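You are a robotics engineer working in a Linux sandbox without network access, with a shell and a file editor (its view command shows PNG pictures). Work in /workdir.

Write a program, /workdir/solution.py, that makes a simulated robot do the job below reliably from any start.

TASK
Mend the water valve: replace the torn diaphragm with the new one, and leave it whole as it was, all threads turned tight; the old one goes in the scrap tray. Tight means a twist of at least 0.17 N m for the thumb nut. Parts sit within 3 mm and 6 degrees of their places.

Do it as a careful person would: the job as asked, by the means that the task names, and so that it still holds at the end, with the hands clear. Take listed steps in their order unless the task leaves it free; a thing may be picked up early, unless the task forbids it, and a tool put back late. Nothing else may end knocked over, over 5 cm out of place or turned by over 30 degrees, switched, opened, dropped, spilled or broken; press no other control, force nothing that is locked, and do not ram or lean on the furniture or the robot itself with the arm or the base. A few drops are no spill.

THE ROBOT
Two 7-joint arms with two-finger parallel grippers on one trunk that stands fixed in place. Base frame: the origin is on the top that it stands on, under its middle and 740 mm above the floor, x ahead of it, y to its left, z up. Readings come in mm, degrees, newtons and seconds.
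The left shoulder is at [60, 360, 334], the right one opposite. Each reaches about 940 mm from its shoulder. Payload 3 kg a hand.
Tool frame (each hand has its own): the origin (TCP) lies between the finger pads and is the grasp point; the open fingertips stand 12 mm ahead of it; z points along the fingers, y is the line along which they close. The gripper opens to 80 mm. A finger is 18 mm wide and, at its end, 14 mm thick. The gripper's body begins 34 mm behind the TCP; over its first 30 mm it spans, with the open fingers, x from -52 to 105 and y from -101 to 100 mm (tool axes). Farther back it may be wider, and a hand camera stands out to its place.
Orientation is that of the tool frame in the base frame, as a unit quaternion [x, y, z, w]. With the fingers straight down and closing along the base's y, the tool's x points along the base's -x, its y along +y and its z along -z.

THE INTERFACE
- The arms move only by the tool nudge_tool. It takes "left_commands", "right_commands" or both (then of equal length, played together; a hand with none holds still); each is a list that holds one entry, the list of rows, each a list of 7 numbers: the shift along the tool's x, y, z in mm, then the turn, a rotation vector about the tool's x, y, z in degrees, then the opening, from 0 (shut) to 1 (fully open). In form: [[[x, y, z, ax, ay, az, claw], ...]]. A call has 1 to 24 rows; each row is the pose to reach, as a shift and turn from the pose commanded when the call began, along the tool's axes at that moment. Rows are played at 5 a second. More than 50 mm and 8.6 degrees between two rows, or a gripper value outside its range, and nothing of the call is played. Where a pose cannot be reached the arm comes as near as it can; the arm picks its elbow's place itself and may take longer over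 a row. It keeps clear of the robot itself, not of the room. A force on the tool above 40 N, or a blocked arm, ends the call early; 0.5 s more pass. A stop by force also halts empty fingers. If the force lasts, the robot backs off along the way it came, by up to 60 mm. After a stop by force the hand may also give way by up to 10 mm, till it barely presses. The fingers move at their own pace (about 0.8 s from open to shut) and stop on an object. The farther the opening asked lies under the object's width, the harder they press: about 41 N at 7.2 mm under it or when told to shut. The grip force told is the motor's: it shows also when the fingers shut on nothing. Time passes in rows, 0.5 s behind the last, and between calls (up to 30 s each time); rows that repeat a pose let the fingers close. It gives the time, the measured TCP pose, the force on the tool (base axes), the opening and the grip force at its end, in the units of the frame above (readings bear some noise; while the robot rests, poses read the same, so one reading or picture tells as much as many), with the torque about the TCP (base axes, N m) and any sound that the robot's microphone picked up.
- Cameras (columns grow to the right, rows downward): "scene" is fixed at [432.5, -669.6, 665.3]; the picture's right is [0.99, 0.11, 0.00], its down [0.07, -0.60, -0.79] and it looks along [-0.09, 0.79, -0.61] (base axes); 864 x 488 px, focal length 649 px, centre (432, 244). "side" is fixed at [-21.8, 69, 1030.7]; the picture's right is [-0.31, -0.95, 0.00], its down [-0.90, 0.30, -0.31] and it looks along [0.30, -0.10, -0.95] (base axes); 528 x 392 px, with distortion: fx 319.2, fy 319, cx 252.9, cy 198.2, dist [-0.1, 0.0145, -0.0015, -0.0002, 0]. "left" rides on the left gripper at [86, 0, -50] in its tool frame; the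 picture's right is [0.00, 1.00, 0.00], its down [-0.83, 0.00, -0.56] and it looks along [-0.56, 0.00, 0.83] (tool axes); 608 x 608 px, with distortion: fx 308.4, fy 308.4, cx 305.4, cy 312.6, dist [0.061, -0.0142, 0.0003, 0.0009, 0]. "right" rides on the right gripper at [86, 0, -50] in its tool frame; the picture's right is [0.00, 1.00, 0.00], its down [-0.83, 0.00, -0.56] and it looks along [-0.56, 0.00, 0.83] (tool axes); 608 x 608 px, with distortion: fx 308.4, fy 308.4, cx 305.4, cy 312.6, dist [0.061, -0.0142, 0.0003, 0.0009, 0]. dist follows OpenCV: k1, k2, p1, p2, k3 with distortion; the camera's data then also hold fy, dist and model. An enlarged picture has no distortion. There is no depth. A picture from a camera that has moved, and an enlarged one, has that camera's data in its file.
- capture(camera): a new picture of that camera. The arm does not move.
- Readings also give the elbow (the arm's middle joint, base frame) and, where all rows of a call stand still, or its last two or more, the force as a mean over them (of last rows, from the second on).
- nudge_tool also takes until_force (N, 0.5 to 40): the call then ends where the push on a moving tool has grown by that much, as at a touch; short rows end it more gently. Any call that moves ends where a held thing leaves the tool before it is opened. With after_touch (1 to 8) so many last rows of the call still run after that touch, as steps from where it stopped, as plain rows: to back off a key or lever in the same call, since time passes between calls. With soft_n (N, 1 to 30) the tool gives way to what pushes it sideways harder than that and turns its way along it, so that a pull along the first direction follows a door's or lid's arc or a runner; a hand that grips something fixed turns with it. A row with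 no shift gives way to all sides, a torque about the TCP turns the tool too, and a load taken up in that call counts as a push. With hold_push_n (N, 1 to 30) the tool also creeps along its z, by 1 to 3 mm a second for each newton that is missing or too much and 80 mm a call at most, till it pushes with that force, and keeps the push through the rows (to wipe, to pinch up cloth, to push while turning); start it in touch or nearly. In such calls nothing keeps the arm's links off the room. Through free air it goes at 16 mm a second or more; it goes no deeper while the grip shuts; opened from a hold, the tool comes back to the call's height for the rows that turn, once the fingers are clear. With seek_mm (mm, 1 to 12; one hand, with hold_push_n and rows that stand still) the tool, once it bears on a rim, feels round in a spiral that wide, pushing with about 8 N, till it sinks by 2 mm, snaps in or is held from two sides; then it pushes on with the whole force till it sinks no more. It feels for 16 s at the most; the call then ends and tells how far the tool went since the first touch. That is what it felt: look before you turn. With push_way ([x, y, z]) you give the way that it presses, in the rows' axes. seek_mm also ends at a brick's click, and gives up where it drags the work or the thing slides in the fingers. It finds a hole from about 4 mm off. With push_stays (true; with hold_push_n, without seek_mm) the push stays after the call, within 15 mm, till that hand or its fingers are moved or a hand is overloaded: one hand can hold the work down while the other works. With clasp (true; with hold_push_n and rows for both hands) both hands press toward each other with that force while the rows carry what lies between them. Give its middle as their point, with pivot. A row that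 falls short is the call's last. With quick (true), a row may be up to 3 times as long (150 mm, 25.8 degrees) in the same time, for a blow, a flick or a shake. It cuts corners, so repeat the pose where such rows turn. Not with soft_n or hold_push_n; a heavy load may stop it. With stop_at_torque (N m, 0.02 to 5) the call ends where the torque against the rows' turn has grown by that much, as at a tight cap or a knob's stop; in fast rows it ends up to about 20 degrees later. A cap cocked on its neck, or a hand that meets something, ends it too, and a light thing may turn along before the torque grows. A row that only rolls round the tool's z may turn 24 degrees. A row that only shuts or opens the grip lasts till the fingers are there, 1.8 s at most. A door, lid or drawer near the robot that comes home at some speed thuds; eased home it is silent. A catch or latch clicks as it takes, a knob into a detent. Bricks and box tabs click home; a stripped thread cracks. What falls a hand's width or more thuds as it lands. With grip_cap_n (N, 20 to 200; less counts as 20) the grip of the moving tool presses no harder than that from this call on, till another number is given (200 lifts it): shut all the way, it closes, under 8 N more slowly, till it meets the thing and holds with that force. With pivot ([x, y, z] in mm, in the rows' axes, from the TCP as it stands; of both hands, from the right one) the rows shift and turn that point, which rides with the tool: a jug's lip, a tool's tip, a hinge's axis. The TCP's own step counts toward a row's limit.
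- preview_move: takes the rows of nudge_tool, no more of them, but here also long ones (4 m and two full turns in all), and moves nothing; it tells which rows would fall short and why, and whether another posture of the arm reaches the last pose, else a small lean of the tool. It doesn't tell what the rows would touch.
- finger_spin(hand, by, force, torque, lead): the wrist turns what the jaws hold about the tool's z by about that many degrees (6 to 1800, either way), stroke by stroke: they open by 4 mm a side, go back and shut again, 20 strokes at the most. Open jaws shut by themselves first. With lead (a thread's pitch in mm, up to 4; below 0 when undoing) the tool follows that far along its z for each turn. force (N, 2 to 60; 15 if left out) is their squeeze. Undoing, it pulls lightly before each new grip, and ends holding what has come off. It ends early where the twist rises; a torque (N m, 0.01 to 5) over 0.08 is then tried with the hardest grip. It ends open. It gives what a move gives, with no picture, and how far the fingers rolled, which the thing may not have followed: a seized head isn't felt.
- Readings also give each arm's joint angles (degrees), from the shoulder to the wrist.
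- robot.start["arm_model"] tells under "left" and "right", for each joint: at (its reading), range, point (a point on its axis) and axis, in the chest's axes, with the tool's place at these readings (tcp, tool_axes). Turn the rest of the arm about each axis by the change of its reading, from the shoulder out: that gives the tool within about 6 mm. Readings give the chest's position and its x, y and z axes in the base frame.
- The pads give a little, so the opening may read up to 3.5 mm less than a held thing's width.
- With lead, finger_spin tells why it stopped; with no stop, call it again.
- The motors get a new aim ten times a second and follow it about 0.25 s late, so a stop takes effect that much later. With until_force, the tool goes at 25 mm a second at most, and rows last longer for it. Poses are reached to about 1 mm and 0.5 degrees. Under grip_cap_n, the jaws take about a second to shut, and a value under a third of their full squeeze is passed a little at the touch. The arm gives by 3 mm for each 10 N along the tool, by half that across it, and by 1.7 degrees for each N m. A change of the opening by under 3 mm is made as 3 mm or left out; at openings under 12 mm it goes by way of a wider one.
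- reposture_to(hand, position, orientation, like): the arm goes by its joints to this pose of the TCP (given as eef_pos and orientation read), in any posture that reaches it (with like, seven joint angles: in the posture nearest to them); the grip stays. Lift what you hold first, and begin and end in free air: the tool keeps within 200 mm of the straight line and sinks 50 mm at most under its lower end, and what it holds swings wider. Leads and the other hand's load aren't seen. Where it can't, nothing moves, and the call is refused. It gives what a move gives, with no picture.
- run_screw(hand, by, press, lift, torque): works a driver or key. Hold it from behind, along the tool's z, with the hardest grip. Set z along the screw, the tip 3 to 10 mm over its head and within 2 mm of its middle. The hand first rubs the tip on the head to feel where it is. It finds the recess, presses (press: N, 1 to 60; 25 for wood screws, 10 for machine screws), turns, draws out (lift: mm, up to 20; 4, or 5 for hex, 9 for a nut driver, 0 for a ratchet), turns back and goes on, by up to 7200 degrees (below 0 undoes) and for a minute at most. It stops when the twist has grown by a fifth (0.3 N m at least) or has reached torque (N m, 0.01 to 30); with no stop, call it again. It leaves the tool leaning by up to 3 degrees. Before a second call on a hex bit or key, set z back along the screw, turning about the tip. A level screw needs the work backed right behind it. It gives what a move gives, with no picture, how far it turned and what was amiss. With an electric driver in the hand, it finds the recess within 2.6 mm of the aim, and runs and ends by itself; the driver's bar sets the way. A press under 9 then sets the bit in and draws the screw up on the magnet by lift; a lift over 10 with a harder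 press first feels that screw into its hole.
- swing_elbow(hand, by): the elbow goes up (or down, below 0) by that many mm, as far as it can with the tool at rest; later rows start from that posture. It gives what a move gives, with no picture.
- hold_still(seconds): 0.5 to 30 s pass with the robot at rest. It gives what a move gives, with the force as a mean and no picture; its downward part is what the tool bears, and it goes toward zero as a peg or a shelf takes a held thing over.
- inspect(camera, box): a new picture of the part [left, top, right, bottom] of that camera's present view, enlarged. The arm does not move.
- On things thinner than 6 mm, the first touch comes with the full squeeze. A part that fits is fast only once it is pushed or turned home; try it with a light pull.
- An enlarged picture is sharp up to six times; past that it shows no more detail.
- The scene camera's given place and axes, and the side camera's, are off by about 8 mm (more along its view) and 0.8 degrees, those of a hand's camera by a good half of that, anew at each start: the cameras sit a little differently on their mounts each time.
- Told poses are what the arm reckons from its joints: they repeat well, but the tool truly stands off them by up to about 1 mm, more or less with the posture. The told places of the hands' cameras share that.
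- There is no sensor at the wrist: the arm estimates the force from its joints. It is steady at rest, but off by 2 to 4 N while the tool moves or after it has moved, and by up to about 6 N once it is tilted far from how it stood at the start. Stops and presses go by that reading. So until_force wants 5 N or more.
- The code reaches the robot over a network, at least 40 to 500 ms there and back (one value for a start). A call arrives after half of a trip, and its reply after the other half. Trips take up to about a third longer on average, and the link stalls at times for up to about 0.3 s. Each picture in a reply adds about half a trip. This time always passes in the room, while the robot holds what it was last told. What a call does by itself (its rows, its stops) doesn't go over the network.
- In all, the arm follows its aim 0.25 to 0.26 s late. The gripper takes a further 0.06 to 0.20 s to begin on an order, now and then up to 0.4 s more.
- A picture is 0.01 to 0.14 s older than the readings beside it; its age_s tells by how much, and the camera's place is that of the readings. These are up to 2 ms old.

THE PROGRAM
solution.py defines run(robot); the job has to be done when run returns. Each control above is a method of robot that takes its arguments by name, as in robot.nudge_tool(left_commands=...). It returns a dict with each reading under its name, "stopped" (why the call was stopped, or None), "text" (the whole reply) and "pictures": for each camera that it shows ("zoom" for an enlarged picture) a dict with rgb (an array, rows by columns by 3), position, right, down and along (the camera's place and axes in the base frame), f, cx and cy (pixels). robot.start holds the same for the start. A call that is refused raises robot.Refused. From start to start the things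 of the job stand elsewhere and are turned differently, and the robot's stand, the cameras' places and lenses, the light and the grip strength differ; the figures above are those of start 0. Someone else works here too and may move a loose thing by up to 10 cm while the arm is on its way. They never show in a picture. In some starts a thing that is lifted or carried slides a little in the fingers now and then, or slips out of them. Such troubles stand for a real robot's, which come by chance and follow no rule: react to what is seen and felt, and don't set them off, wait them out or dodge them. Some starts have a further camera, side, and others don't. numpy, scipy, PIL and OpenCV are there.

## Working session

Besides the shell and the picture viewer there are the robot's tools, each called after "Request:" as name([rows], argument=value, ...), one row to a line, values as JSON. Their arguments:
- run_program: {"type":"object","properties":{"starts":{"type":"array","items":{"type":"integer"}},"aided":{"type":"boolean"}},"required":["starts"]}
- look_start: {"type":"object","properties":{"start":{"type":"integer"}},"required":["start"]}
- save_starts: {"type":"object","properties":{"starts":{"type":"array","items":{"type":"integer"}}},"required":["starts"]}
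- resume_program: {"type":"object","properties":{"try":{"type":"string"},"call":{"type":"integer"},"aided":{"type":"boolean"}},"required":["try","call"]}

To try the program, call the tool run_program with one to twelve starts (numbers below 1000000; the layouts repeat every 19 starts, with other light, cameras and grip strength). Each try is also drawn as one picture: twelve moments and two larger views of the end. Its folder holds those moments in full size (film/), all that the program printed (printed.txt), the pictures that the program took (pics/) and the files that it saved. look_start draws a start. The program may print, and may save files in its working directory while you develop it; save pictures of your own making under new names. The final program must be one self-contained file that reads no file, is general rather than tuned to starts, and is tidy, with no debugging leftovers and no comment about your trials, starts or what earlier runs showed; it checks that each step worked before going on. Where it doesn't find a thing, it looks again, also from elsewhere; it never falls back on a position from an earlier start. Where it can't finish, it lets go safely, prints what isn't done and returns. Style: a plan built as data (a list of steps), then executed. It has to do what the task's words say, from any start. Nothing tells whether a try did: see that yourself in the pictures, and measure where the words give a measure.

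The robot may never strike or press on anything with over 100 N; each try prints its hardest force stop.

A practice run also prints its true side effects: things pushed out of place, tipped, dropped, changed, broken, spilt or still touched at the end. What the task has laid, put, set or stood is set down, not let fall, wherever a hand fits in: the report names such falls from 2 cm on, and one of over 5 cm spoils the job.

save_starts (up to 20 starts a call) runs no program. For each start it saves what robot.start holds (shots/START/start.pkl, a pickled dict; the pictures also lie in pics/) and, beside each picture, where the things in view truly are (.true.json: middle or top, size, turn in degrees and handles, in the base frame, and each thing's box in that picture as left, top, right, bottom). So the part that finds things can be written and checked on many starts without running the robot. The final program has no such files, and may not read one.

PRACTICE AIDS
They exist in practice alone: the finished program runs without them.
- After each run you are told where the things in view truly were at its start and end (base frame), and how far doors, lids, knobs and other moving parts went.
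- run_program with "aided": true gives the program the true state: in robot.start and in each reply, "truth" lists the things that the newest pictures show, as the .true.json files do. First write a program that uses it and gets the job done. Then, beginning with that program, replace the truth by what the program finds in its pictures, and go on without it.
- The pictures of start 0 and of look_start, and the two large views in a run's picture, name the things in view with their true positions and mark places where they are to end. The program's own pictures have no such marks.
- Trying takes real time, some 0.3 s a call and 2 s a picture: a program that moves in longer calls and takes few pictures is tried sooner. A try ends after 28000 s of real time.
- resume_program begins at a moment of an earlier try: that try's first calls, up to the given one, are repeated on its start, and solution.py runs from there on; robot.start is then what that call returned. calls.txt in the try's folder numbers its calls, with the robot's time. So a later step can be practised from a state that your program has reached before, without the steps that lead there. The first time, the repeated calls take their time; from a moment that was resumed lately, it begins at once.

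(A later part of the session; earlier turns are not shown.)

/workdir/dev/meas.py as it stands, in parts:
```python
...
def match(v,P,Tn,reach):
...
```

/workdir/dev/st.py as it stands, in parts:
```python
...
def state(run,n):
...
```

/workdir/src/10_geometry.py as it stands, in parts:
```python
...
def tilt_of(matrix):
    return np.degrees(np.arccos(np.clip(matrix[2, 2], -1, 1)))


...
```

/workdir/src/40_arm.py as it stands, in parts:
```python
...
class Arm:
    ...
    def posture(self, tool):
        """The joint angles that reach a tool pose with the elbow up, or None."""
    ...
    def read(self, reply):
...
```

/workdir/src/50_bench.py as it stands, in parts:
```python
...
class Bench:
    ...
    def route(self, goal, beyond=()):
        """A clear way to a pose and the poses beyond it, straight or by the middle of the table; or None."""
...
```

```bash
cd /workdir && grep -n -B4 -A3 'out of reach' runs/018_start26/printed.txt | cut -c1-420; grep -n 'out of reach' runs/016_start{24,35,38,47,56}/printed.txt | cut -c1-100 | head -12; cat dev/st.py dev/mock.py | head -120
```

```text
500-  see#524 torn diaphragm: [ 251.57 -310.04    4.63] [ 0.01 -0.06 -1.18] moved [-0.01  0.11 -0.22] sup 0.84 view 1.00 merit 0.84 (0.6s)
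501-== STEP 21 withdraw call 524 t 1116.7 wall 2010
502-   #525 preview left hand would fall short: row 2 (row 2: the arm would meet the other arm; short by 28.0 mm and 8.0 degrees; another posture of the arm reaches the last pose)
503-   #526 preview left hand would fall short: row 2 (row 2: the arm would meet the other arm; short by 17.0 mm and 1.0 degrees; another posture of the arm reaches the last pose)
504:   #527 t1122.1 nudge l n6 [-0.7, -0.8, -226.1, 0.0, -0.0, -0.0, 0.5]  -> [252.5, -310.1, 170.6] yaw 151.4 lean 0.2 w 36.8 g 0.1 F [1.1, 0.0, 0.0] Tz -0.16 q [38, 47, 46, 89, -37, 61, -114]  left hand out of reach, approached as far as the arm can: row 2 (row 2: the arm would meet the other arm; short by 25.0 mm and 0.0 degrees) left joints allow a turn about the tool's z of: [0.0, -10.0]
505-   #528 t1125.3 repos l n1 [0] {'hand': 'left'} -> [450.1, 410.1, 345.3] yaw -37.6 lean 0.3 w 36.8 g 0.1 F [1.5, 0.0, 1.9] Tz 0.05 q [-8, -28, 0, 145, 0, 63, -45] 
506-   #529 t1128.5 repos l n1 [0] {'hand': 'left'} -> [120.0, 729.5, 344.5] yaw 35.6 lean 0.0 w 36.8 g 0.0 F [2.9, 0.7, 0.4] Tz -0.06 q [-81, -32, 0, 148, 0, 64, -45] 
507-The valve is mended.
runs/016_start24/printed.txt:154:   #155 t320.1 nudge r n24 [26.8, 85.1, -136.6, -0.8, -0.4, 143.7, 
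runs/016_start24/printed.txt:194:   #195 t367.9 nudge r n24 [31.8, 4.6, -301.8, 0.9, -4.5, 56.4, 0.0
runs/016_start24/printed.txt:433:   #441 t504.8 nudge r n24 [-16.1, -156.0, -274.0, -2.5, -1.0, -64.
runs/016_start35/printed.txt:376:   #382 t609.2 nudge l n8 [241.9, 1.1, -176.2, -0.0, 0.0, -0.0, 0.4
runs/016_start35/printed.txt:468:   #503 t916.9 nudge r n4 [-0.5, -0.4, -144.8, 0.0, -0.0, -0.0, 1.0
runs/016_start38/printed.txt:218:   #235 t526.2 nudge r n4 [0.0, -0.0, -145.1, 0.0, 0.0, 0.0, 0.5]  
runs/016_start38/printed.txt:303:   #326 t695.7 nudge r n8 [-142.3, 0.3, -251.3, -0.0, 0.0, -0.0, 0.
runs/016_start38/printed.txt:421:   #441 t772.7 nudge r n24 [-18.8, 154.2, -122.3, -8.1, -23.1, 104.
runs/016_start38/printed.txt:493:   #507 t835.5 nudge r n8 [218.9, 6.7, -192.2, -0.0, -0.0, -0.0, 0.
runs/016_start47/printed.txt:432:   #434 t682.7 nudge l n6 [-1.7, 0.7, -210.0, 0.0, -0.0, 0.0, 0.1] 
runs/016_start56/printed.txt:1078:   #1168 t2429.1 nudge l n5 [-0.7, 0.2, -180.6, -0.0, -0.0, -0.0, 
"""a Job as it stood at view n of a run"""
exec(open('/workdir/dev/mock.py').read().split("if __name__")[0])
import re
def state(run,n):
    global M,OUT,L
    E=pickle.load(open(f'/workdir/runs/{run}/views.pkl','rb')); e=[e for e in E if e['n']<=n][-1]
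    M=Mock(int(run.split('start')[1])%19); OUT=[]; L={}; j=Job(M)
    for t in j.things: t.pose,t.sure,t.seated=e['things'][t.name]
    for l in open(f'/workdir/runs/{run}/printed.txt'):
        m=re.match(r'\s+#(\d+) .* q (\[[^]]*\])',l)
        if m and int(m[1])<=n: q=eval(m[2])
    a=j.arm=j.arms[e['arm']]; M.put(a.name,e['pose'] if e['n']==n else a.tool_at(np.array(q,float))); M.r[a.name+'_joint angles']=q; M.r[a.name+'_width']=e['width']; a.read(dict(M.r,stopped=None))
    N={t.name:t for t in j.things}
    if e['load'] and e['n']==n: a.take(N[e['load']]); a.opening=0; M.w=e['width']+1
    return j,N
exec(open('/workdir/dev/lib.py').read())
def layout(s):
    d={}
    for f in glob.glob(f'/workdir/shots/{s}/pics/*.true.json'):
        for t in json.load(open(f))['things']: d[t['name']]=t
    return {'valve body':pose(d['valve cover']['centre'][:2]+[46.5]),'new diaphragm':pose(d['new diaphragm']['centre'][:2]+[0]),
      'scrap tray':pose(d['cal scrap']['top'][:2]+[0],(0,0,d['cal scrap']['yaw'])),'leaflet':pose(d['leaflet']['centre'][:2]+[0],(0,0,d['leaflet']['yaw']))}
class Mock:
    class Refused(Exception): pass
    def __init__(s,k):
        s.start=pickle.load(open(f'/workdir/shots/{k}/start.pkl','rb')); s.r=dict(s.start); s.k={h:Arm(s,h) for h in('left','right')}; s.rows=0; s.calls=0; s.w=24
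    def put(s,h,T):
        global JOINT_MARGINS
        m=JOINT_MARGINS; JOINT_MARGINS=m*0; q=s.k[h].posture(T); JOINT_MARGINS=m
        if q is None: print('   !! unreachable',h,ps(T))
        else: s.r[h+'_joint angles']=q
        s.k[h].pose=T; s.r[h+'_eef_pos']=T[:3,3]; s.r[h+'_orientation']=Rotation.from_matrix(T[:3,:3]).as_quat(); s.calls+=1
    def nudge_tool(s,left_commands=None,right_commands=None,**kw):
        h='left' if left_commands else 'right'; rows=np.array((left_commands or right_commands)[0]); assert len(rows)<=24,len(rows)
        P=[pose()]+[pose(r[:3],r[3:6]) for r in rows]
        for a,b in zip(P,P[1:]):
            d=inverse(a)@b; t=turn_of(d); assert length(d[:3,3])<50 and (length(t)<8.6 or length(t[:2])<.01 and abs(t[2])<24),(d,t)
        s.rows+=len(rows); s.put(h,s.k[h].pose@P[-1]); s.r[h+'_width']=max(rows[-1,6]*80,s.w-1); s.r['stopped']='t' if 'stop_at_torque' in kw else None
        return dict(s.r)
    def finger_spin(s,**kw): return dict(s.r,stopped='rose to the torque')
    def preview_move(s,**kw): return {'text':'every row is in reach'}
    def reposture_to(s,hand,position,orientation,like):
        s.put(hand,pose(position,Rotation.from_quat(orientation).as_rotvec(degrees=True))); s.rows+=12; return dict(s.r)
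import types
Arm.view=lambda a,*x:types.SimpleNamespace(pose=a.pose@a.mount,told=a.pose)
def find(j,thing,*a,**k):
    if not list(thing.members)[0].sure and thing.name in L: j.note(thing,Sighting(L.pop(thing.name)),0)
    elif isinstance(thing,Part) and thing is not j.arm.load:
        if thing.pose[2,3]<0: thing.pose=raised(thing.pose,8)
        elif length(j.offset(thing)[:2,3])<1 and j.offset(thing)[2,3]<thing.thread-2 and j.offset(thing)[2,3]>thing.thread-4: thing.pose=j.body.pose@pose(thing.seat+thing.thread*UP)
    return True
Bench.find=find; Bench.gauge=lambda j,p:None
g0=Job.grip
def grip(j,part,width):
    M.w=width
    if part.thread and part.seated: part.pose=raised(part.pose,6.3)
    g0(j,part,width)
Job.grip=grip
r0=Arm.roll
def roll(a,angle,*x):
    J_=JJ[0]
    d=min(J_.things[2].distance(apply(a.pose@pose(turn=t*UP),PALM)).min() for t in np.linspace(0,angle,15)) if J_.things[2].sure else min(LF.distance(apply(a.pose@pose(turn=t*UP),PALM)).min() for t in np.linspace(0,angle,15))
    D.append(d); return r0(a,angle,*x)
Arm.roll=roll
i0=Job.__init__
def init(j,r): i0(j,r); JJ[:]=[j]
Job.__init__=init; JJ=[]
a0=Job.approach
def approach(j,part,ch):
    t=time.time(); c=a0(j,part,ch)
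    OUT.append(f"{part.name[:5]}:"+('NONE' if c is None else f"{j.arm.name[0]}({c.tool[0,3]:.0f},{c.tool[1,3]:.0f})y{yaw_of(c.tool@hand_down((0,0,0))):.0f}"+(f" LEAN{180-tilt_of(c.tool):.0f}" if tilt_of(c.tool)<178 else ''))+(f' SLOW{time.time()-t:.0f}' if time.time()-t>2 else ''))
    return c
Job.approach=approach
if __name__=='__main__':
  for k in map(int,sys.argv[1:]):
    L=layout(k); M=Mock(k); OUT=[]; D=[]; LF=leaflet(); LF.pose=L['leaflet']; t=time.time(); run(M); print(k,'rows',M.rows,'calls',M.calls,'cpu %.0f gap %.0f'%(time.time()-t,min(D)),' '.join(OUT),flush=True)
```

```bash
cd /workdir && dev/pv 018_start26 510 530 200; a=$(grep 'STEP 11' runs/018_start26/printed.txt | sed -E 's/.*call ([0-9]+).*/\1/'); b=$(grep 'STEP 12' runs/018_start26/printed.txt | sed -E 's/.*call ([0-9]+).*/\1/'); dev/pv 018_start26 $a $((b+10)) 200; grep -c 'preview' runs/018_start*/printed.txt
```

```text
 #510 l {'grip_cap_n': 20} -> [279.2 -104.0 81.4] yaw 178.4 lean 1.4 w 35.6 q [63 21 1 134 -2 27 -115]
 #511 l -> [279.1 -103.6 81.5] yaw 17.7 lean 1.1 w 35.6 q [103 26 -36 133 29 30 62]
 #512 l {'grip_cap_n': 20} -> [279.3 -104.0 81.5] yaw 17.1 lean 1.4 w 23.2 q [103 26 -36 132 29 30 62]
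 #513 l -> [279.7 -103.7 81.6] yaw 119.2 lean 1.3 w 23.2 q [52 21 12 133 -10 28 -169]
 #514 l -> [279.7 -103.7 81.6] yaw 119.6 lean 1.4 w 34.8 q [52 21 12 133 -10 28 -168]
 #515 l -> [279.5 -103.7 81.6] yaw -117.0 lean 1.2 w 34.8 q [75 21 -9 134 6 27 -56]
 #516 finge l {'hand': 'left' 'by': 60 'force': 40 'torque': 0.3 'lead': 1.0} -> [279.8 -103.9 81.6] yaw -126.5 lean 1.4 w 36.8 q [72 21 -7 134 4 27 -64] the twist at the wrist rose to the torque aske
 #517 l -> [279.4 -104.5 122.1] yaw -126.5 lean 1.5 w 36.8 q [72 15 -7 134 2 32 -63]
 see#518 valve body*: [279.07 -51.56 46.75] [ 0.63 -0.6 -0.78] moved [0.37 0.08 0.21] sup 0.71 view 0.96
 see#519 first nut: [ 279.89 -103.05 52.04] [ -0.01 -1.81 148.67] moved [-0.19 0.53 -0.14] sup 0.83 view 1.00
== STEP 20 check scrap torn diaphragm call 519 t 1108.2 wall 1999
 #522 l -> [252.0 -309.5 118.9] yaw 151.3 lean 0.3 w 36.8 q [42 49 40 89 -36 55 -115]
 see#523 scrap tray: [ 251.55 -310.88 0. ] [-0. -0. 89.21] moved [ 0.03 -1.41 0. ] sup 0.98 view 0.99
 see#524 torn diaphragm: [ 251.57 -310.04 4.63] [ 0.01 -0.06 -1.18] moved [-0.01 0.11 -0.22] sup 0.84 view 1.00
== STEP 21 withdraw call 524 t 1116.7 wall 2010
   [2x the arm would meet the other arm; another posture of the arm reaches t]
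 #527 l -> [252.5 -310.1 170.6] yaw 151.4 lean 0.2 w 36.8 q [38 47 46 89 -37 61 -114] left hand out of reach approached as far as the arm can: row 2 (row 2: the arm would meet the other arm; short by 
 #528 repos l -> [450.1 410.1 345.3] yaw -37.6 lean 0.3 w 36.8 q [-8 -28 0 145 0 63 -45] 
 #529 repos l -> [120 729.5 344.5] yaw 35.6 lean 0.0 w 36.8 q [-81 -32 0 148 0 64 -45] 
The valve is mended.
END call 529 t 1128.5 wall 2018
 see#191 push plate: [387.96 35.7 0.02] [ -0.08 0.1 179.93] moved [ 0. -0.24 0.02] sup 0.88 view 1.00
== STEP 11 scrap torn diaphragm call 191 t 438.4 wall 773
 #193 l -> [280 -0.9 344.7] yaw -103.6 lean 0.3 w 32.0 q [86 -25 -25 140 -12 64 -35]
 #194 repos l -> [279.7 0.4 345.2] yaw -103.6 lean 0.2 w 32.0 q [59 -22 0 140 0 62 -45] 
 #196 l -> [281.2 -49.0 100.3] yaw 179.9 lean 0.7 w 32.0 q [61 12 1 144 1 23 -119]
 see#197 valve body*: [280.15 -49.95 46.74] [-1.03 -0.09 -0.09] moved [0.16 0.15 0.27] sup 0.68 view 1.00
 see#198 torn diaphragm: [280.36 -50.58 42.2 ] [-1.08 0.02 -0.09] moved [ 0.2 -0.56 -0.54] sup 0.93 view 0.80
 #199 l -> [281.1 -49.0 100.4] yaw 179.4 lean 0.7 w 25.2 q [61 12 1 144 1 23 -120]
 #200 l -> [280.6 -50.2 90.4] yaw 179.9 lean 0.3 w 25.2 q [61 14 1 144 0 22 -118]
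 #201 l {'until_force': 10} -> [280.5 -50 59.6] yaw 179.4 lean 0.9 w 25.2 q [62 19 0 144 1 17 -120]
 #202 l -> [279.9 -51.1 60.6] yaw 179.4 lean 0.7 w 25.2 q [62 19 0 143 2 18 -120]
 #203 l -> [280.8 -49.8 59.9] yaw 180.0 lean 0.7 w 25.2 q [62 19 0 143 2 17 -120]
 #204 l -> [280.7 -49.8 60.0] yaw 179.4 lean 0.7 w 25.2 q [62 19 0 143 2 17 -120]
 #205 l -> [280.1 -50.9 60.0] yaw 179.4 lean 0.7 w 25.2 q [62 19 0 143 2 17 -120]
 #206 l -> [280.1 -50.9 60.0] yaw 179.4 lean 0.7 w 10.4 q [62 19 0 143 2 17 -120]
 gauge#207 0.84
 #208 l {'until_force': 15} -> [280 -50.6 68.6] yaw 179.4 lean 0.7 w 10.4 q [62 17 0 144 2 18 -120]
 see#209 torn diaphragm: [280.11 -50.78 50.89] [-0.84 -0.06 -0.15] moved [-0.15 -0.5 0.09] sup 0.84 view 0.76
 #211 l -> [249.7 -307.7 71.4] yaw 178.9 lean 0.3 w 10.4 q [65 45 11 92 -11 44 -100]
 see#212 scrap tray: [ 251.52 -309.46 0.01] [-0. -0. 89.17] moved [ 2.7 -1.3 0.01] sup 0.98 view 0.73
 #213 l -> [251.4 -310.1 62.7] yaw 178.4 lean 0.4 w 10.4 q [65 47 11 90 -12 44 -101]
 #214 l {'until_force': 6} -> [251.5 -310.2 22.9] yaw 178.4 lean 0.2 w 10.4 q [65 52 10 88 -13 41 -100] row 19  the force on the tool changed
 #215 l -> [252.0 -309.5 22.9] yaw 178.4 lean 0.3 w 21.2 q [65 52 11 88 -12 41 -101]
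 #216 l -> [250.9 -309.3 63.1] yaw 178.4 lean 0.3 w 21.2 q [64 47 12 90 -12 44 -101]
 see#217 torn diaphragm: [ 251.58 -310.15 4.85] [-0.03 -0. -1.18] moved [-0.18 0.02 -0.33] sup 0.80 view 1.00
== STEP 12 fit new diaphragm call 217 t 484.1 wall 833
 #219 l -> [283.9 -14.3 340.7] yaw -106.8 lean 0.8 w 21.2 q [52 -20 7 138 2 61 -49]
 #220 l -> [280.5 0.2 344.7] yaw -103.8 lean 0.4 w 21.2 q [51 -23 7 140 3 62 -48]
 #221 repos l -> [449.8 410.7 345.4] yaw -37.6 lean 0.2 w 21.2 q [-6 -28 -1 145 0 63 -45] 
 #222 repos l -> [119.6 730.1 344.9] yaw 35.9 lean 0.0 w 21.2 q [-81 -31 0 147 0 64 -45] 
 #223 repos r -> [450.2 -409.9 345.5] yaw 37.6 lean 0.1 w 80.0 q [-7 -28 0 145 0 63 -45] 
 #224 repos r -> [279.5 -0.4 345.2] yaw 103.5 lean 0.3 w 80.0 q [59 -23 0 140 0 62 -45] 
 #226 r -> [375.0 158.8 56.9] yaw 180.0 lean 0.4 w 80.0 q [55 35 3 114 -4 32 -119]
 see#227 new diaphragm: [374.91 159.58 0.24] [ 0.01 0.05 -0. ] moved [-0.08 0.27 0.24] sup 0.96 view 1.00
runs/018_start10/printed.txt:0
runs/018_start17/printed.txt:0
runs/018_start19/printed.txt:1
runs/018_start2/printed.txt:0
runs/018_start23/printed.txt:0
runs/018_start24/printed.txt:0
runs/018_start26/printed.txt:2
runs/018_start32/printed.txt:0
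runs/018_start37/printed.txt:2
runs/018_start39/printed.txt:0
runs/018_start56/printed.txt:2
runs/018_start6/printed.txt:3
```

```bash
cd /workdir && cat > dev/q3.py <<'E'
import re,sys,glob
for d in sorted(glob.glob(f'/workdir/runs/{sys.argv[1]}_start*')):
    out=[];last=None
    for l in open(d+'/printed.txt'):
        m=re.match(r'\s+#(\d+) t\S+ (\w+) (\w) .*-> (\[[^]]*\]).* q (\[[^]]*\])',l)
        if m:
            q=eval(m[5])
            if abs(q[2])>35 and m[2]!='repos':
                if last!=1: out.append(f'#{m[1]} {m[3]} {m[4]} q{q}')
                last=1
            else: last=0
    print(d.split('/')[-1],*out,sep='\n    ')
E
python dev/q3.py 018
```

```text
018_start10
    #67 l [280.1, -53.0, 81.6] q[103, 20, -37, 142, 28, 25, 64]
    #69 l [279.9, -53.5, 82.7] q[107, 21, -40, 141, 32, 26, 82]
    #71 l [279.9, -53.5, 83.4] q[107, 21, -41, 141, 32, 27, 84]
    #73 l [280.1, -52.7, 84.1] q[108, 21, -41, 141, 32, 26, 84]
    #75 l [280.2, -53.0, 84.6] q[107, 21, -41, 141, 31, 26, 85]
    #77 l [279.9, -53.5, 85.3] q[106, 20, -40, 141, 30, 26, 85]
    #79 l [280.1, -52.9, 86.3] q[106, 20, -40, 142, 30, 26, 84]
    #81 l [280.3, -53.1, 87.1] q[105, 20, -39, 142, 29, 26, 84]
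    #83 l [279.6, -53.7, 86.9] q[105, 20, -39, 142, 28, 26, 85]
    #85 l [279.9, -53.2, 87.8] q[104, 19, -38, 142, 28, 26, 84]
    #117 r [280.5, 52.7, 81.9] q[104, 20, -38, 141, 30, 26, 64]
    #119 r [279.4, 52.3, 82.0] q[103, 20, -36, 142, 28, 25, 60]
    #121 r [279.2, 52.6, 83.0] q[102, 20, -36, 142, 28, 25, 60]
    #123 r [279.7, 52.8, 83.6] q[102, 20, -36, 142, 27, 25, 60]
    #133 r [279.8, 52.6, 87.0] q[102, 19, -36, 142, 25, 26, 63]
    #517 l [279.3, -53.2, 81.3] q[104, 21, -37, 141, 28, 26, 64]
018_start17
    #71 l [280.4, -102.9, 82.2] q[103, 26, -36, 132, 29, 30, 63]
    #73 l [280.4, -102.7, 83.0] q[106, 27, -38, 132, 32, 31, 82]
    #75 l [280.5, -102.4, 83.6] q[106, 26, -38, 132, 32, 31, 84]
    #77 l [280.3, -102.8, 84.8] q[107, 27, -39, 132, 33, 31, 83]
    #79 l [280.1, -103.3, 85.1] q[106, 26, -38, 132, 32, 31, 85]
    #81 l [280.3, -102.7, 85.9] q[107, 26, -39, 132, 32, 31, 84]
    #83 l [280.4, -102.9, 86.3] q[107, 26, -39, 132, 32, 32, 85]
    #85 l [280.4, -103.0, 87.3] q[106, 26, -38, 132, 30, 32, 85]
    #87 l [280.1, -103.1, 87.9] q[106, 26, -39, 133, 31, 31, 83]
    #89 l [279.9, -102.7, 88.3] q[106, 26, -38, 133, 30, 32, 85]
    #229 l [273.8, -53.3, 100.6] q[114, 20, -43, 155, 13, -11, 31]
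    #245 l [260.5, -36.9, 99.4] q[123, 22, -47, 159, 21, -14, 31]
    #502 l [279.1, -99.5, 82.5] q[104, 25, -36, 134, 31, 28, 61]
018_start19
    #107 r [230.5, 103.1, 81.5] q[110, 24, -37, 136, 31, 28, 64]
    #115 r [230.1, 103.7, 84.6] q[109, 23, -36, 137, 30, 28, 58]
    #117 r [230.2, 103.6, 85.0] q[109, 23, -36, 137, 29, 28, 59]
    #119 r [229.9, 103.2, 86.0] q[109, 22, -36, 137, 28, 28, 59]
    #217 r [151.1, 238.0, 19.9] q[11, 99, 80, 109, -100, 77, -13]
    #296 r [231.1, 52.4, 103.7] q[29, 12, 36, 146, -17, 26, -100]
    #426 r [230.4, 100.0, 112.0] q[28, 17, 39, 139, -22, 28, -94]
    #435 r [230.1, 99.0, 128.5] q[25, 15, 42, 140, -18, 30, -97]
    #454 r [229.9, 100.0, 88.4] q[110, 22, -36, 138, 30, 26, 81]
    #457 r [230.1, 100.1, 87.1] q[110, 22, -37, 138, 30, 26, 84]
    #460 r [230.0, 100.3, 86.8] q[110, 22, -36, 138, 30, 26, 84]
    #463 r [229.9, 100.1, 86.4] q[110, 22, -36, 138, 30, 26, 84]
    #466 r [229.8, 100.2, 85.3] q[110, 22, -37, 138, 31, 26, 84]
    #469 r [229.7, 100.2, 84.4] q[110, 22, -36, 138, 31, 26, 84]
    #472 r [230.1, 100.3, 84.0] q[109, 22, -36, 138, 30, 26, 84]
    #475 r [230.4, 100.4, 84.5] q[110, 22, -36, 138, 31, 26, 84]
018_start2
    #64 r [280.2, -4.1, 80.9] q[110, 16, -45, 151, 35, 20, 65]
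    #66 r [280.3, -3.9, 81.4] q[107, 15, -42, 151, 32, 19, 63]
    #68 r [279.8, -3.8, 82.0] q[108, 15, -43, 151, 33, 19, 63]
    #70 r [279.8, -4.2, 83.0] q[108, 15, -43, 152, 32, 20, 63]
    #72 r [280.2, -3.5, 83.4] q[108, 15, -43, 151, 32, 20, 64]
    #74 r [280.1, -3.9, 84.3] q[107, 14, -43, 152, 31, 19, 63]
    #76 r [280.7, -3.7, 85.6] q[107, 14, -43, 152, 30, 19, 64]
    #78 r [280.0, -4.2, 85.8] q[106, 14, -42, 152, 29, 19, 64]
    #80 r [280.4, -3.8, 86.3] q[105, 13, -42, 152, 29, 19, 64]
    #82 r [280.7, -3.6, 87.0] q[105, 13, -41, 152, 28, 19, 66]
    #109 r [280.3, 102.1, 81.4] q[109, 28, -41, 133, 37, 31, 60]
    #111 r [280.2, 101.9, 82.3] q[107, 27, -40, 133, 35, 30, 57]
    #113 r [279.4, 102.3, 82.6] q[108, 27, -40, 133, 36, 30, 56]
    #115 r [279.6, 102.2, 83.6] q[108, 27, -40, 133, 35, 30, 56]
    #117 r [279.8, 102.2, 84.4] q[108, 27, -40, 133, 35, 30, 57]
    #119 r [279.4, 102.4, 85.2] q[108, 27, -40, 133, 35, 30, 56]
    #121 r [280.0, 102.7, 86.0] q[108, 26, -40, 133, 34, 30, 57]
    #123 r [279.8, 102.4, 86.4] q[108, 26, -40, 133, 34, 30, 57]
    #125 r [279.8, 101.9, 86.7] q[108, 26, -40, 133, 34, 30, 57]
    #127 r [279.8, 102.1, 88.1] q[108, 26, -40, 133, 34, 30, 57]
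    #181 r [172.4, 96.2, 68.2] q[118, 23, -36, 141, 34, 23, 52]
018_start23
    #63 r [279.9, 47.4, 81.1] q[108, 21, -41, 143, 36, 24, 62]
    #65 r [279.8, 47.8, 82.1] q[106, 20, -39, 143, 34, 23, 59]
    #67 r [279.8, 47.3, 82.6] q[106, 20, -40, 143, 34, 24, 58]
    #69 r [279.7, 48.1, 83.4] q[107, 20, -40, 143, 34, 24, 58]
    #71 r [279.5, 47.0, 83.8] q[106, 20, -40, 143, 34, 24, 58]
    #73 r [279.6, 47.2, 84.5] q[106, 20, -40, 143, 33, 24, 58]
    #75 r [279.7, 46.8, 85.3] q[105, 19, -39, 144, 32, 24, 60]
    #77 r [279.8, 46.9, 86.3] q[106, 19, -40, 144, 33, 24, 59]
    #79 r [280.0, 46.8, 87.0] q[106, 19, -40, 143, 32, 24, 60]
    #81 r [279.6, 47.2, 87.7] q[106, 19, -40, 144, 32, 24, 60]
    #275 r [280.3, 103.1, 89.2] q[26, 24, 36, 133, -30, 30, -94]
    #289 r [279.0, 102.5, 103.7] q[24, 22, 38, 134, -27, 32, -96]
018_start24
    #379 r [229.5, -3.6, 85.9] q[24, 9, 36, 157, -19, 16, -162]
    #448 r [230.3, 100.4, 89.3] q[25, 23, 40, 138, -33, 27, -166]
    #451 r [230.5, 100.4, 89.1] q[28, 22, 38, 138, -31, 27, -150]
    #454 r [230.0, 100.5, 88.2] q[28, 22, 38, 138, -31, 27, -149]
    #457 r [230.5, 100.3, 87.1] q[29, 22, 37, 138, -31, 26, -149]
    #460 r [230.3, 100.6, 86.6] q[29, 22, 37, 138, -31, 26, -149]
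    #463 r [230.1, 100.3, 85.7] q[28, 22, 37, 138, -32, 26, -147]
    #466 r [229.9, 100.2, 85.1] q[29, 22, 37, 138, -31, 26, -147]
    #469 r [231.0, 100.2, 84.8] q[28, 23, 37, 138, -32, 26, -148]
    #472 r [230.3, 100.2, 83.3] q[29, 23, 36, 138, -32, 26, -147]
    #475 r [230.9, 100.3, 83.4] q[29, 23, 37, 138, -32, 26, -146]
    #478 r [230.2, 100.4, 83.3] q[30, 22, 36, 138, -32, 25, -146]
    #481 r [230.7, 100.1, 83.5] q[29, 23, 37, 138, -33, 26, -145]
018_start26
    #73 l [279.8, -103.6, 82.9] q[107, 27, -39, 132, 33, 32, 81]
    #75 l [280.1, -103.5, 83.5] q[107, 27, -39, 132, 33, 31, 84]
    #77 l [280.1, -103.9, 84.3] q[108, 27, -40, 132, 33, 32, 84]
    #79 l [280.3, -103.6, 84.6] q[107, 27, -40, 132, 33, 32, 84]
    #81 l [279.9, -103.9, 85.4] q[107, 27, -39, 132, 32, 32, 84]
    #83 l [280.1, -104.0, 86.1] q[107, 26, -39, 132, 32, 32, 84]
    #85 l [279.8, -103.9, 86.8] q[107, 26, -39, 132, 32, 31, 84]
    #87 l [280.5, -103.9, 87.3] q[106, 26, -38, 132, 31, 32, 85]
    #89 l [280.2, -103.6, 87.5] q[105, 26, -38, 133, 30, 31, 84]
    #187 l [388.4, 35.7, 67.1] q[89, 23, -38, 142, 36, 24, 19]
    #190 l [388.4, 36.2, 58.2] q[86, 24, -36, 142, 39, 23, 16]
    #290 l [280.7, -48.8, 103.9] q[22, 15, 36, 144, -19, 25, -106]
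    #511 l [279.1, -103.6, 81.5] q[103, 26, -36, 133, 29, 30, 62]
    #522 l [252.0, -309.5, 118.9] q[42, 49, 40, 89, -36, 55, -115]
018_start32
    #73 l [281.0, -102.4, 82.3] q[107, 27, -39, 132, 32, 32, 82]
    #75 l [280.9, -102.4, 83.0] q[108, 27, -40, 132, 33, 32, 84]
    #77 l [280.6, -102.5, 83.5] q[107, 27, -39, 132, 32, 32, 85]
    #79 l [280.8, -102.4, 84.2] q[106, 26, -38, 132, 31, 31, 84]
    #81 l [280.3, -102.3, 85.2] q[107, 27, -39, 132, 32, 32, 84]
    #83 l [280.3, -102.1, 86.0] q[106, 26, -39, 133, 31, 31, 84]
    #85 l [280.5, -102.5, 86.3] q[107, 26, -39, 132, 31, 32, 84]
    #87 l [279.9, -103.0, 87.5] q[107, 26, -39, 133, 31, 31, 84]
    #89 l [280.0, -102.3, 88.4] q[107, 26, -39, 133, 30, 31, 84]
    #349 l [281.0, -103.3, 87.0] q[105, 26, -38, 132, 32, 31, 62]
    #438 r [282.3, 3.6, 107.4] q[14, 9, 42, 152, -15, 22, -99]
    #467 r [280.3, 0.3, 87.8] q[102, 13, -39, 152, 25, 19, 68]
    #470 r [280.3, 0.7, 86.7] q[105, 14, -41, 151, 28, 19, 82]
    #473 r [280.6, 0.4, 86.3] q[106, 14, -42, 151, 29, 19, 83]
    #476 r [280.4, 0.8, 85.7] q[107, 14, -42, 151, 30, 19, 83]
    #479 r [280.5, 0.6, 85.0] q[107, 14, -42, 151, 31, 19, 83]
    #482 r [280.1, 1.0, 84.5] q[107, 15, -43, 151, 31, 19, 84]
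    #485 r [280.5, 0.5, 83.8] q[106, 15, -42, 151, 31, 19, 84]
    #488 r [280.7, 0.3, 83.0] q[106, 15, -42, 151, 31, 19, 84]
    #491 r [280.5, 0.8, 82.4] q[106, 15, -42, 151, 32, 19, 83]
    #494 r [280.9, -0.0, 82.1] q[107, 15, -43, 151, 32, 19, 84]
    #497 r [280.6, 0.3, 82.1] q[106, 15, -42, 151, 32, 19, 84]
    #500 r [280.9, 0.2, 82.1] q[106, 15, -42, 151, 32, 19, 84]
018_start37
    #70 l [280.3, -53.4, 82.1] q[102, 20, -36, 142, 28, 25, 65]
    #72 l [280.7, -53.4, 82.6] q[106, 21, -40, 141, 30, 26, 82]
    #74 l [280.0, -53.3, 83.7] q[107, 21, -41, 141, 31, 27, 84]
    #76 l [280.3, -53.3, 84.3] q[107, 21, -40, 141, 31, 27, 84]
    #78 l [280.2, -53.6, 84.9] q[106, 21, -40, 141, 30, 27, 85]
    #80 l [280.5, -53.3, 85.5] q[106, 21, -40, 141, 30, 27, 84]
    #82 l [280.4, -53.6, 86.1] q[106, 20, -40, 141, 30, 26, 84]
    #84 l [280.0, -54.1, 87.0] q[106, 20, -40, 141, 29, 27, 84]
    #86 l [280.6, -53.1, 87.0] q[105, 20, -39, 142, 28, 27, 85]
    #88 l [280.7, -53.2, 88.6] q[105, 20, -39, 142, 28, 27, 84]
    #120 r [280.2, 53.0, 80.2] q[104, 21, -38, 142, 32, 25, 62]
    #122 r [280.2, 53.2, 81.3] q[103, 20, -37, 142, 30, 24, 58]
    #124 r [280.5, 53.2, 81.7] q[104, 20, -37, 142, 30, 24, 58]
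    #126 r [280.3, 52.9, 82.5] q[103, 20, -37, 142, 30, 24, 58]
    #128 r [280.4, 52.8, 82.9] q[103, 20, -37, 142, 30, 24, 59]
    #130 r [280.0, 52.8, 83.9] q[104, 20, -37, 142, 29, 24, 59]
    #132 r [280.5, 52.9, 84.8] q[103, 20, -37, 142, 29, 24, 58]
    #134 r [280.7, 53.1, 85.4] q[103, 19, -37, 142, 29, 24, 59]
    #136 r [280.4, 53.6, 86.3] q[103, 19, -37, 142, 28, 24, 61]
    #138 r [280.3, 53.0, 87.0] q[102, 19, -36, 142, 27, 24, 60]
    #498 l [279.8, -54.8, 80.5] q[104, 21, -38, 141, 28, 25, 64]
018_start39
    #61 r [279.7, 46.5, 81.1] q[107, 20, -40, 143, 35, 24, 62]
    #63 r [279.6, 46.5, 81.3] q[107, 20, -40, 143, 35, 24, 58]
    #65 r [279.3, 46.4, 82.3] q[106, 20, -39, 143, 34, 24, 57]
    #67 r [279.3, 46.9, 82.7] q[106, 20, -39, 143, 34, 24, 58]
    #69 r [279.5, 46.0, 83.7] q[105, 20, -39, 143, 33, 24, 59]
    #71 r [279.7, 46.2, 84.4] q[105, 19, -39, 143, 32, 24, 59]
    #73 r [280.0, 46.2, 84.9] q[106, 19, -39, 143, 33, 24, 60]
    #75 r [279.7, 46.6, 85.8] q[106, 19, -39, 143, 32, 24, 60]
    #77 r [279.8, 46.5, 86.1] q[105, 19, -39, 144, 32, 24, 60]
    #79 r [279.0, 46.2, 87.2] q[105, 18, -39, 144, 32, 24, 60]
    #341 r [279.4, 47.3, 87.4] q[22, 18, 36, 144, -26, 23, -168]
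    #424 r [279.5, 150.5, 89.1] q[27, 31, 38, 125, -35, 33, -165]
    #478 r [279.4, 46.7, 81.2] q[19, 20, 38, 143, -32, 23, -165]
018_start56
    #73 l [279.7, -53.3, 82.9] q[106, 21, -40, 141, 30, 27, 82]
    #75 l [279.7, -53.3, 83.1] q[107, 21, -40, 141, 31, 27, 84]
    #77 l [279.7, -53.6, 84.3] q[106, 21, -40, 141, 29, 27, 85]
    #79 l [280.1, -53.3, 84.6] q[106, 21, -40, 141, 29, 27, 84]
    #81 l [280.1, -53.4, 85.8] q[106, 20, -40, 141, 29, 27, 84]
    #83 l [280.0, -53.5, 86.1] q[105, 20, -39, 141, 28, 27, 85]
    #85 l [279.9, -53.4, 86.8] q[106, 20, -40, 141, 28, 27, 84]
    #87 l [280.0, -53.1, 87.3] q[104, 19, -38, 141, 27, 27, 85]
    #89 l [280.0, -53.5, 88.2] q[104, 19, -38, 142, 26, 27, 84]
    #117 r [280.4, 52.6, 80.9] q[104, 20, -37, 142, 30, 24, 62]
    #119 r [280.3, 52.8, 81.7] q[103, 20, -37, 142, 30, 24, 58]
    #121 r [280.2, 52.4, 82.5] q[102, 20, -36, 142, 30, 24, 59]
    #123 r [280.0, 52.6, 83.2] q[104, 20, -37, 142, 30, 24, 59]
    #125 r [279.6, 53.3, 83.8] q[103, 20, -36, 142, 29, 24, 60]
    #127 r [279.9, 53.2, 84.4] q[103, 19, -36, 142, 29, 24, 60]
    #129 r [280.6, 52.5, 85.3] q[103, 19, -37, 142, 28, 24, 60]
    #131 r [280.2, 52.9, 85.8] q[103, 19, -37, 142, 28, 24, 61]
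    #133 r [280.5, 53.4, 86.6] q[102, 19, -36, 142, 27, 24, 60]
    #135 r [280.2, 53.2, 87.4] q[103, 19, -37, 142, 28, 24, 61]
    #444 l [280.4, -53.7, 87.3] q[101, 19, -36, 142, 24, 26, 66]
    #583 l [279.5, -53.8, 80.9] q[102, 20, -36, 142, 26, 25, 64]
018_start6
    #73 l [279.3, -152.5, 82.4] q[105, 32, -36, 123, 33, 36, 82]
    #75 l [279.0, -153.0, 82.7] q[106, 32, -37, 123, 33, 36, 84]
    #77 l [279.9, -152.6, 83.3] q[106, 33, -38, 123, 33, 36, 84]
    #79 l [279.1, -152.4, 84.6] q[105, 32, -37, 123, 33, 36, 84]
    #81 l [279.7, -152.6, 84.5] q[105, 32, -37, 123, 32, 36, 84]
    #83 l [279.7, -152.6, 84.9] q[106, 32, -38, 123, 33, 36, 84]
    #85 l [279.9, -152.8, 85.8] q[105, 32, -37, 123, 32, 36, 84]
    #87 l [279.7, -152.9, 86.5] q[106, 32, -37, 123, 33, 36, 84]
    #89 l [279.7, -153.1, 87.8] q[105, 32, -37, 123, 32, 36, 84]
    #117 l [279.6, -46.4, 82.0] q[101, 19, -36, 143, 27, 24, 64]
    #119 l [279.0, -46.0, 82.5] q[104, 20, -38, 143, 29, 25, 82]
    #121 l [278.8, -46.0, 83.2] q[105, 20, -39, 143, 30, 25, 84]
    #123 l [279.1, -46.3, 84.0] q[105, 20, -39, 143, 30, 25, 84]
    #125 l [279.1, -46.1, 84.5] q[105, 19, -39, 143, 29, 25, 84]
    #127 l [278.8, -46.5, 85.6] q[103, 19, -37, 143, 27, 25, 85]
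    #129 l [278.5, -46.6, 86.4] q[104, 19, -38, 143, 27, 25, 84]
    #131 l [278.7, -46.5, 86.7] q[104, 19, -38, 143, 27, 25, 84]
    #133 l [278.5, -46.4, 87.1] q[104, 18, -38, 143, 27, 25, 84]
    #135 l [278.4, -46.0, 88.5] q[104, 18, -38, 144, 26, 25, 84]
    #217 l [378.6, 74.7, 57.6] q[88, 22, -39, 147, 42, 20, 12]
    #228 l [376.6, 75.4, 59.2] q[90, 21, -40, 148, 42, 21, 12]
    #256 l [171.5, -144.0, 199.6] q[117, 7, -40, 133, 7, 41, 50]
    #266 l [279.8, -97.9, 126.8] q[106, 18, -40, 135, 22, 33, -60]
```

```bash
cd /workdir && cat > dev/t10.py <<'E'
exec(open('/workdir/dev/st.py').read())
j,N=state('018_start26',524); arm=j.arm
def cf(path,*a):
    print(len(path),[ (np.round(p[:3,3]).astype(int).tolist(),round(180-tilt_of(p))) for p in path[:7]]); return False
arm.can_follow=cf
j.route(arm.hub); arm.joints=arm.posture(arm.pose); print(arm.joints); j.route(arm.hub)
E
python dev/t10.py; grep -E '^   #(522|52[0-1])' runs/018_start26/printed.txt | cut -c1-400; cat dev/lib.py
```

```text
26 [([252, -310, 119], 0), ([258, -303, 133], 1), ([260, -292, 142], 3), ([262, -281, 151], 4), ([265, -270, 161], 5), ([268, -259, 171], 7), ([272, -247, 181], 8)]
42 [([252, -310, 119], 0), ([251, -300, 121], 0), ([247, -287, 117], 1), ([245, -273, 115], 2), ([244, -259, 112], 3), ([244, -243, 110], 3), ([246, -228, 109], 4)]
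[  74.09   40.55   -0.01   91.19   -0.06   48.6  -134.61]
23 [([252, -310, 119], 0), ([258, -299, 137], 0), ([264, -289, 154], 0), ([270, -277, 171], 0), ([275, -265, 187], 0), ([279, -252, 202], 0), ([283, -239, 217], 0)]
44 [([252, -310, 119], 0), ([259, -296, 121], 0), ([265, -281, 124], 0), ([271, -266, 126], 0), ([276, -251, 128], 0), ([280, -235, 130], 0), ([284, -218, 131], 0)]
   #522 t1116.7 nudge l n15 [-181.3, 99.5, -3.2, -1.5, -0.7, 82.5, 0.5]  -> [252.0, -309.5, 118.9] yaw 151.3 lean 0.3 w 36.8 g 0.1 F [1.8, -0.7, 1.4] Tz -0.14 q [42, 49, 40, 89, -36, 55, -115]  left joints allow a turn about the tool's z of: [100.0, 0.0]
import glob,pickle,time,json,sys
from PIL import Image
exec(''.join(open(f).read() for f in sorted(glob.glob('/workdir/src/*.py'))))
np.set_printoptions(precision=2,suppress=True,linewidth=200)
def overlay(f,view,at,size=None):
    im=np.clip(view.image,0,255).astype(np.uint8).copy()
    px=max(2,.4*view.scale(at[:3,3]))
    P,n,g,s,c=f.match(view,at,px)
    for p,ok in zip(view.project(P)[0],(s>0)&(abs(g)<px/2)): cv2.circle(im,tuple(np.round(p*16).astype(int).tolist()),18,(0,255,0) if ok else (255,0,255),-1,cv2.LINE_AA,4)
    return im if size is None else cv2.resize(im,(size,size),interpolation=cv2.INTER_AREA)
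def save(ims,cols=3,name='/workdir/dev/a.png'):
    ims=list(ims)
    while len(ims)%cols: ims.append(ims[0]*0)
    Image.fromarray(np.vstack([np.hstack(ims[i:i+cols]) for i in range(0,len(ims),cols)])).save(name)
def ps(T): return f"{T[:3,3]} {turn_of(T)}"
def sh(tag,s): print(tag,ps(s.pose),'sup %.2f view %.2f'%(s.support,s.in_view))
def load(run,n):
    """view n of a run, and the things as they were believed then"""
    e=[e for e in pickle.load(open(f'/workdir/runs/{run}/views.pkl','rb'))]
    fs=[f for f in sorted(glob.glob(f'/workdir/runs/{run}/pics/*.png')) if '/000_' not in f][-len(e):]
    i=[x['n'] for x in e].index(n); e=e[i]; p=json.load(open(fs[i][:-3]+'json')); p['rgb']=np.array(Image.open(fs[i]).convert('RGB'))
    v=View(p,e['mount'],e['white'],[Thing('f',fingers(e['width'])+[HAND_BODY],pose=e['pose'])]); v.e=e; v.file=fs[i]
    T={t.name:t for t in [valve_body(),valve_frame(),leaflet(),scrap_tray(),valve_cover(),thumb_nut("first nut",-52),thumb_nut("second nut",52),push_plate(),diaphragm("torn diaphragm","grey",True),diaphragm("new diaphragm","red",False)]}
    for k,t in T.items(): t.pose,t.sure,t.seated=e['things'][k]
    T['robot']=robot_body([(60,360,334),(60,-360,334)]); T['robot'].sure=True
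    return v,T
def rest(T,th): return [t for t in T.values() if t.sure and t not in th.members]
def valve(T): return Group([T['valve body']]+[t for t in T.values() if getattr(t,'seated',0)])
```

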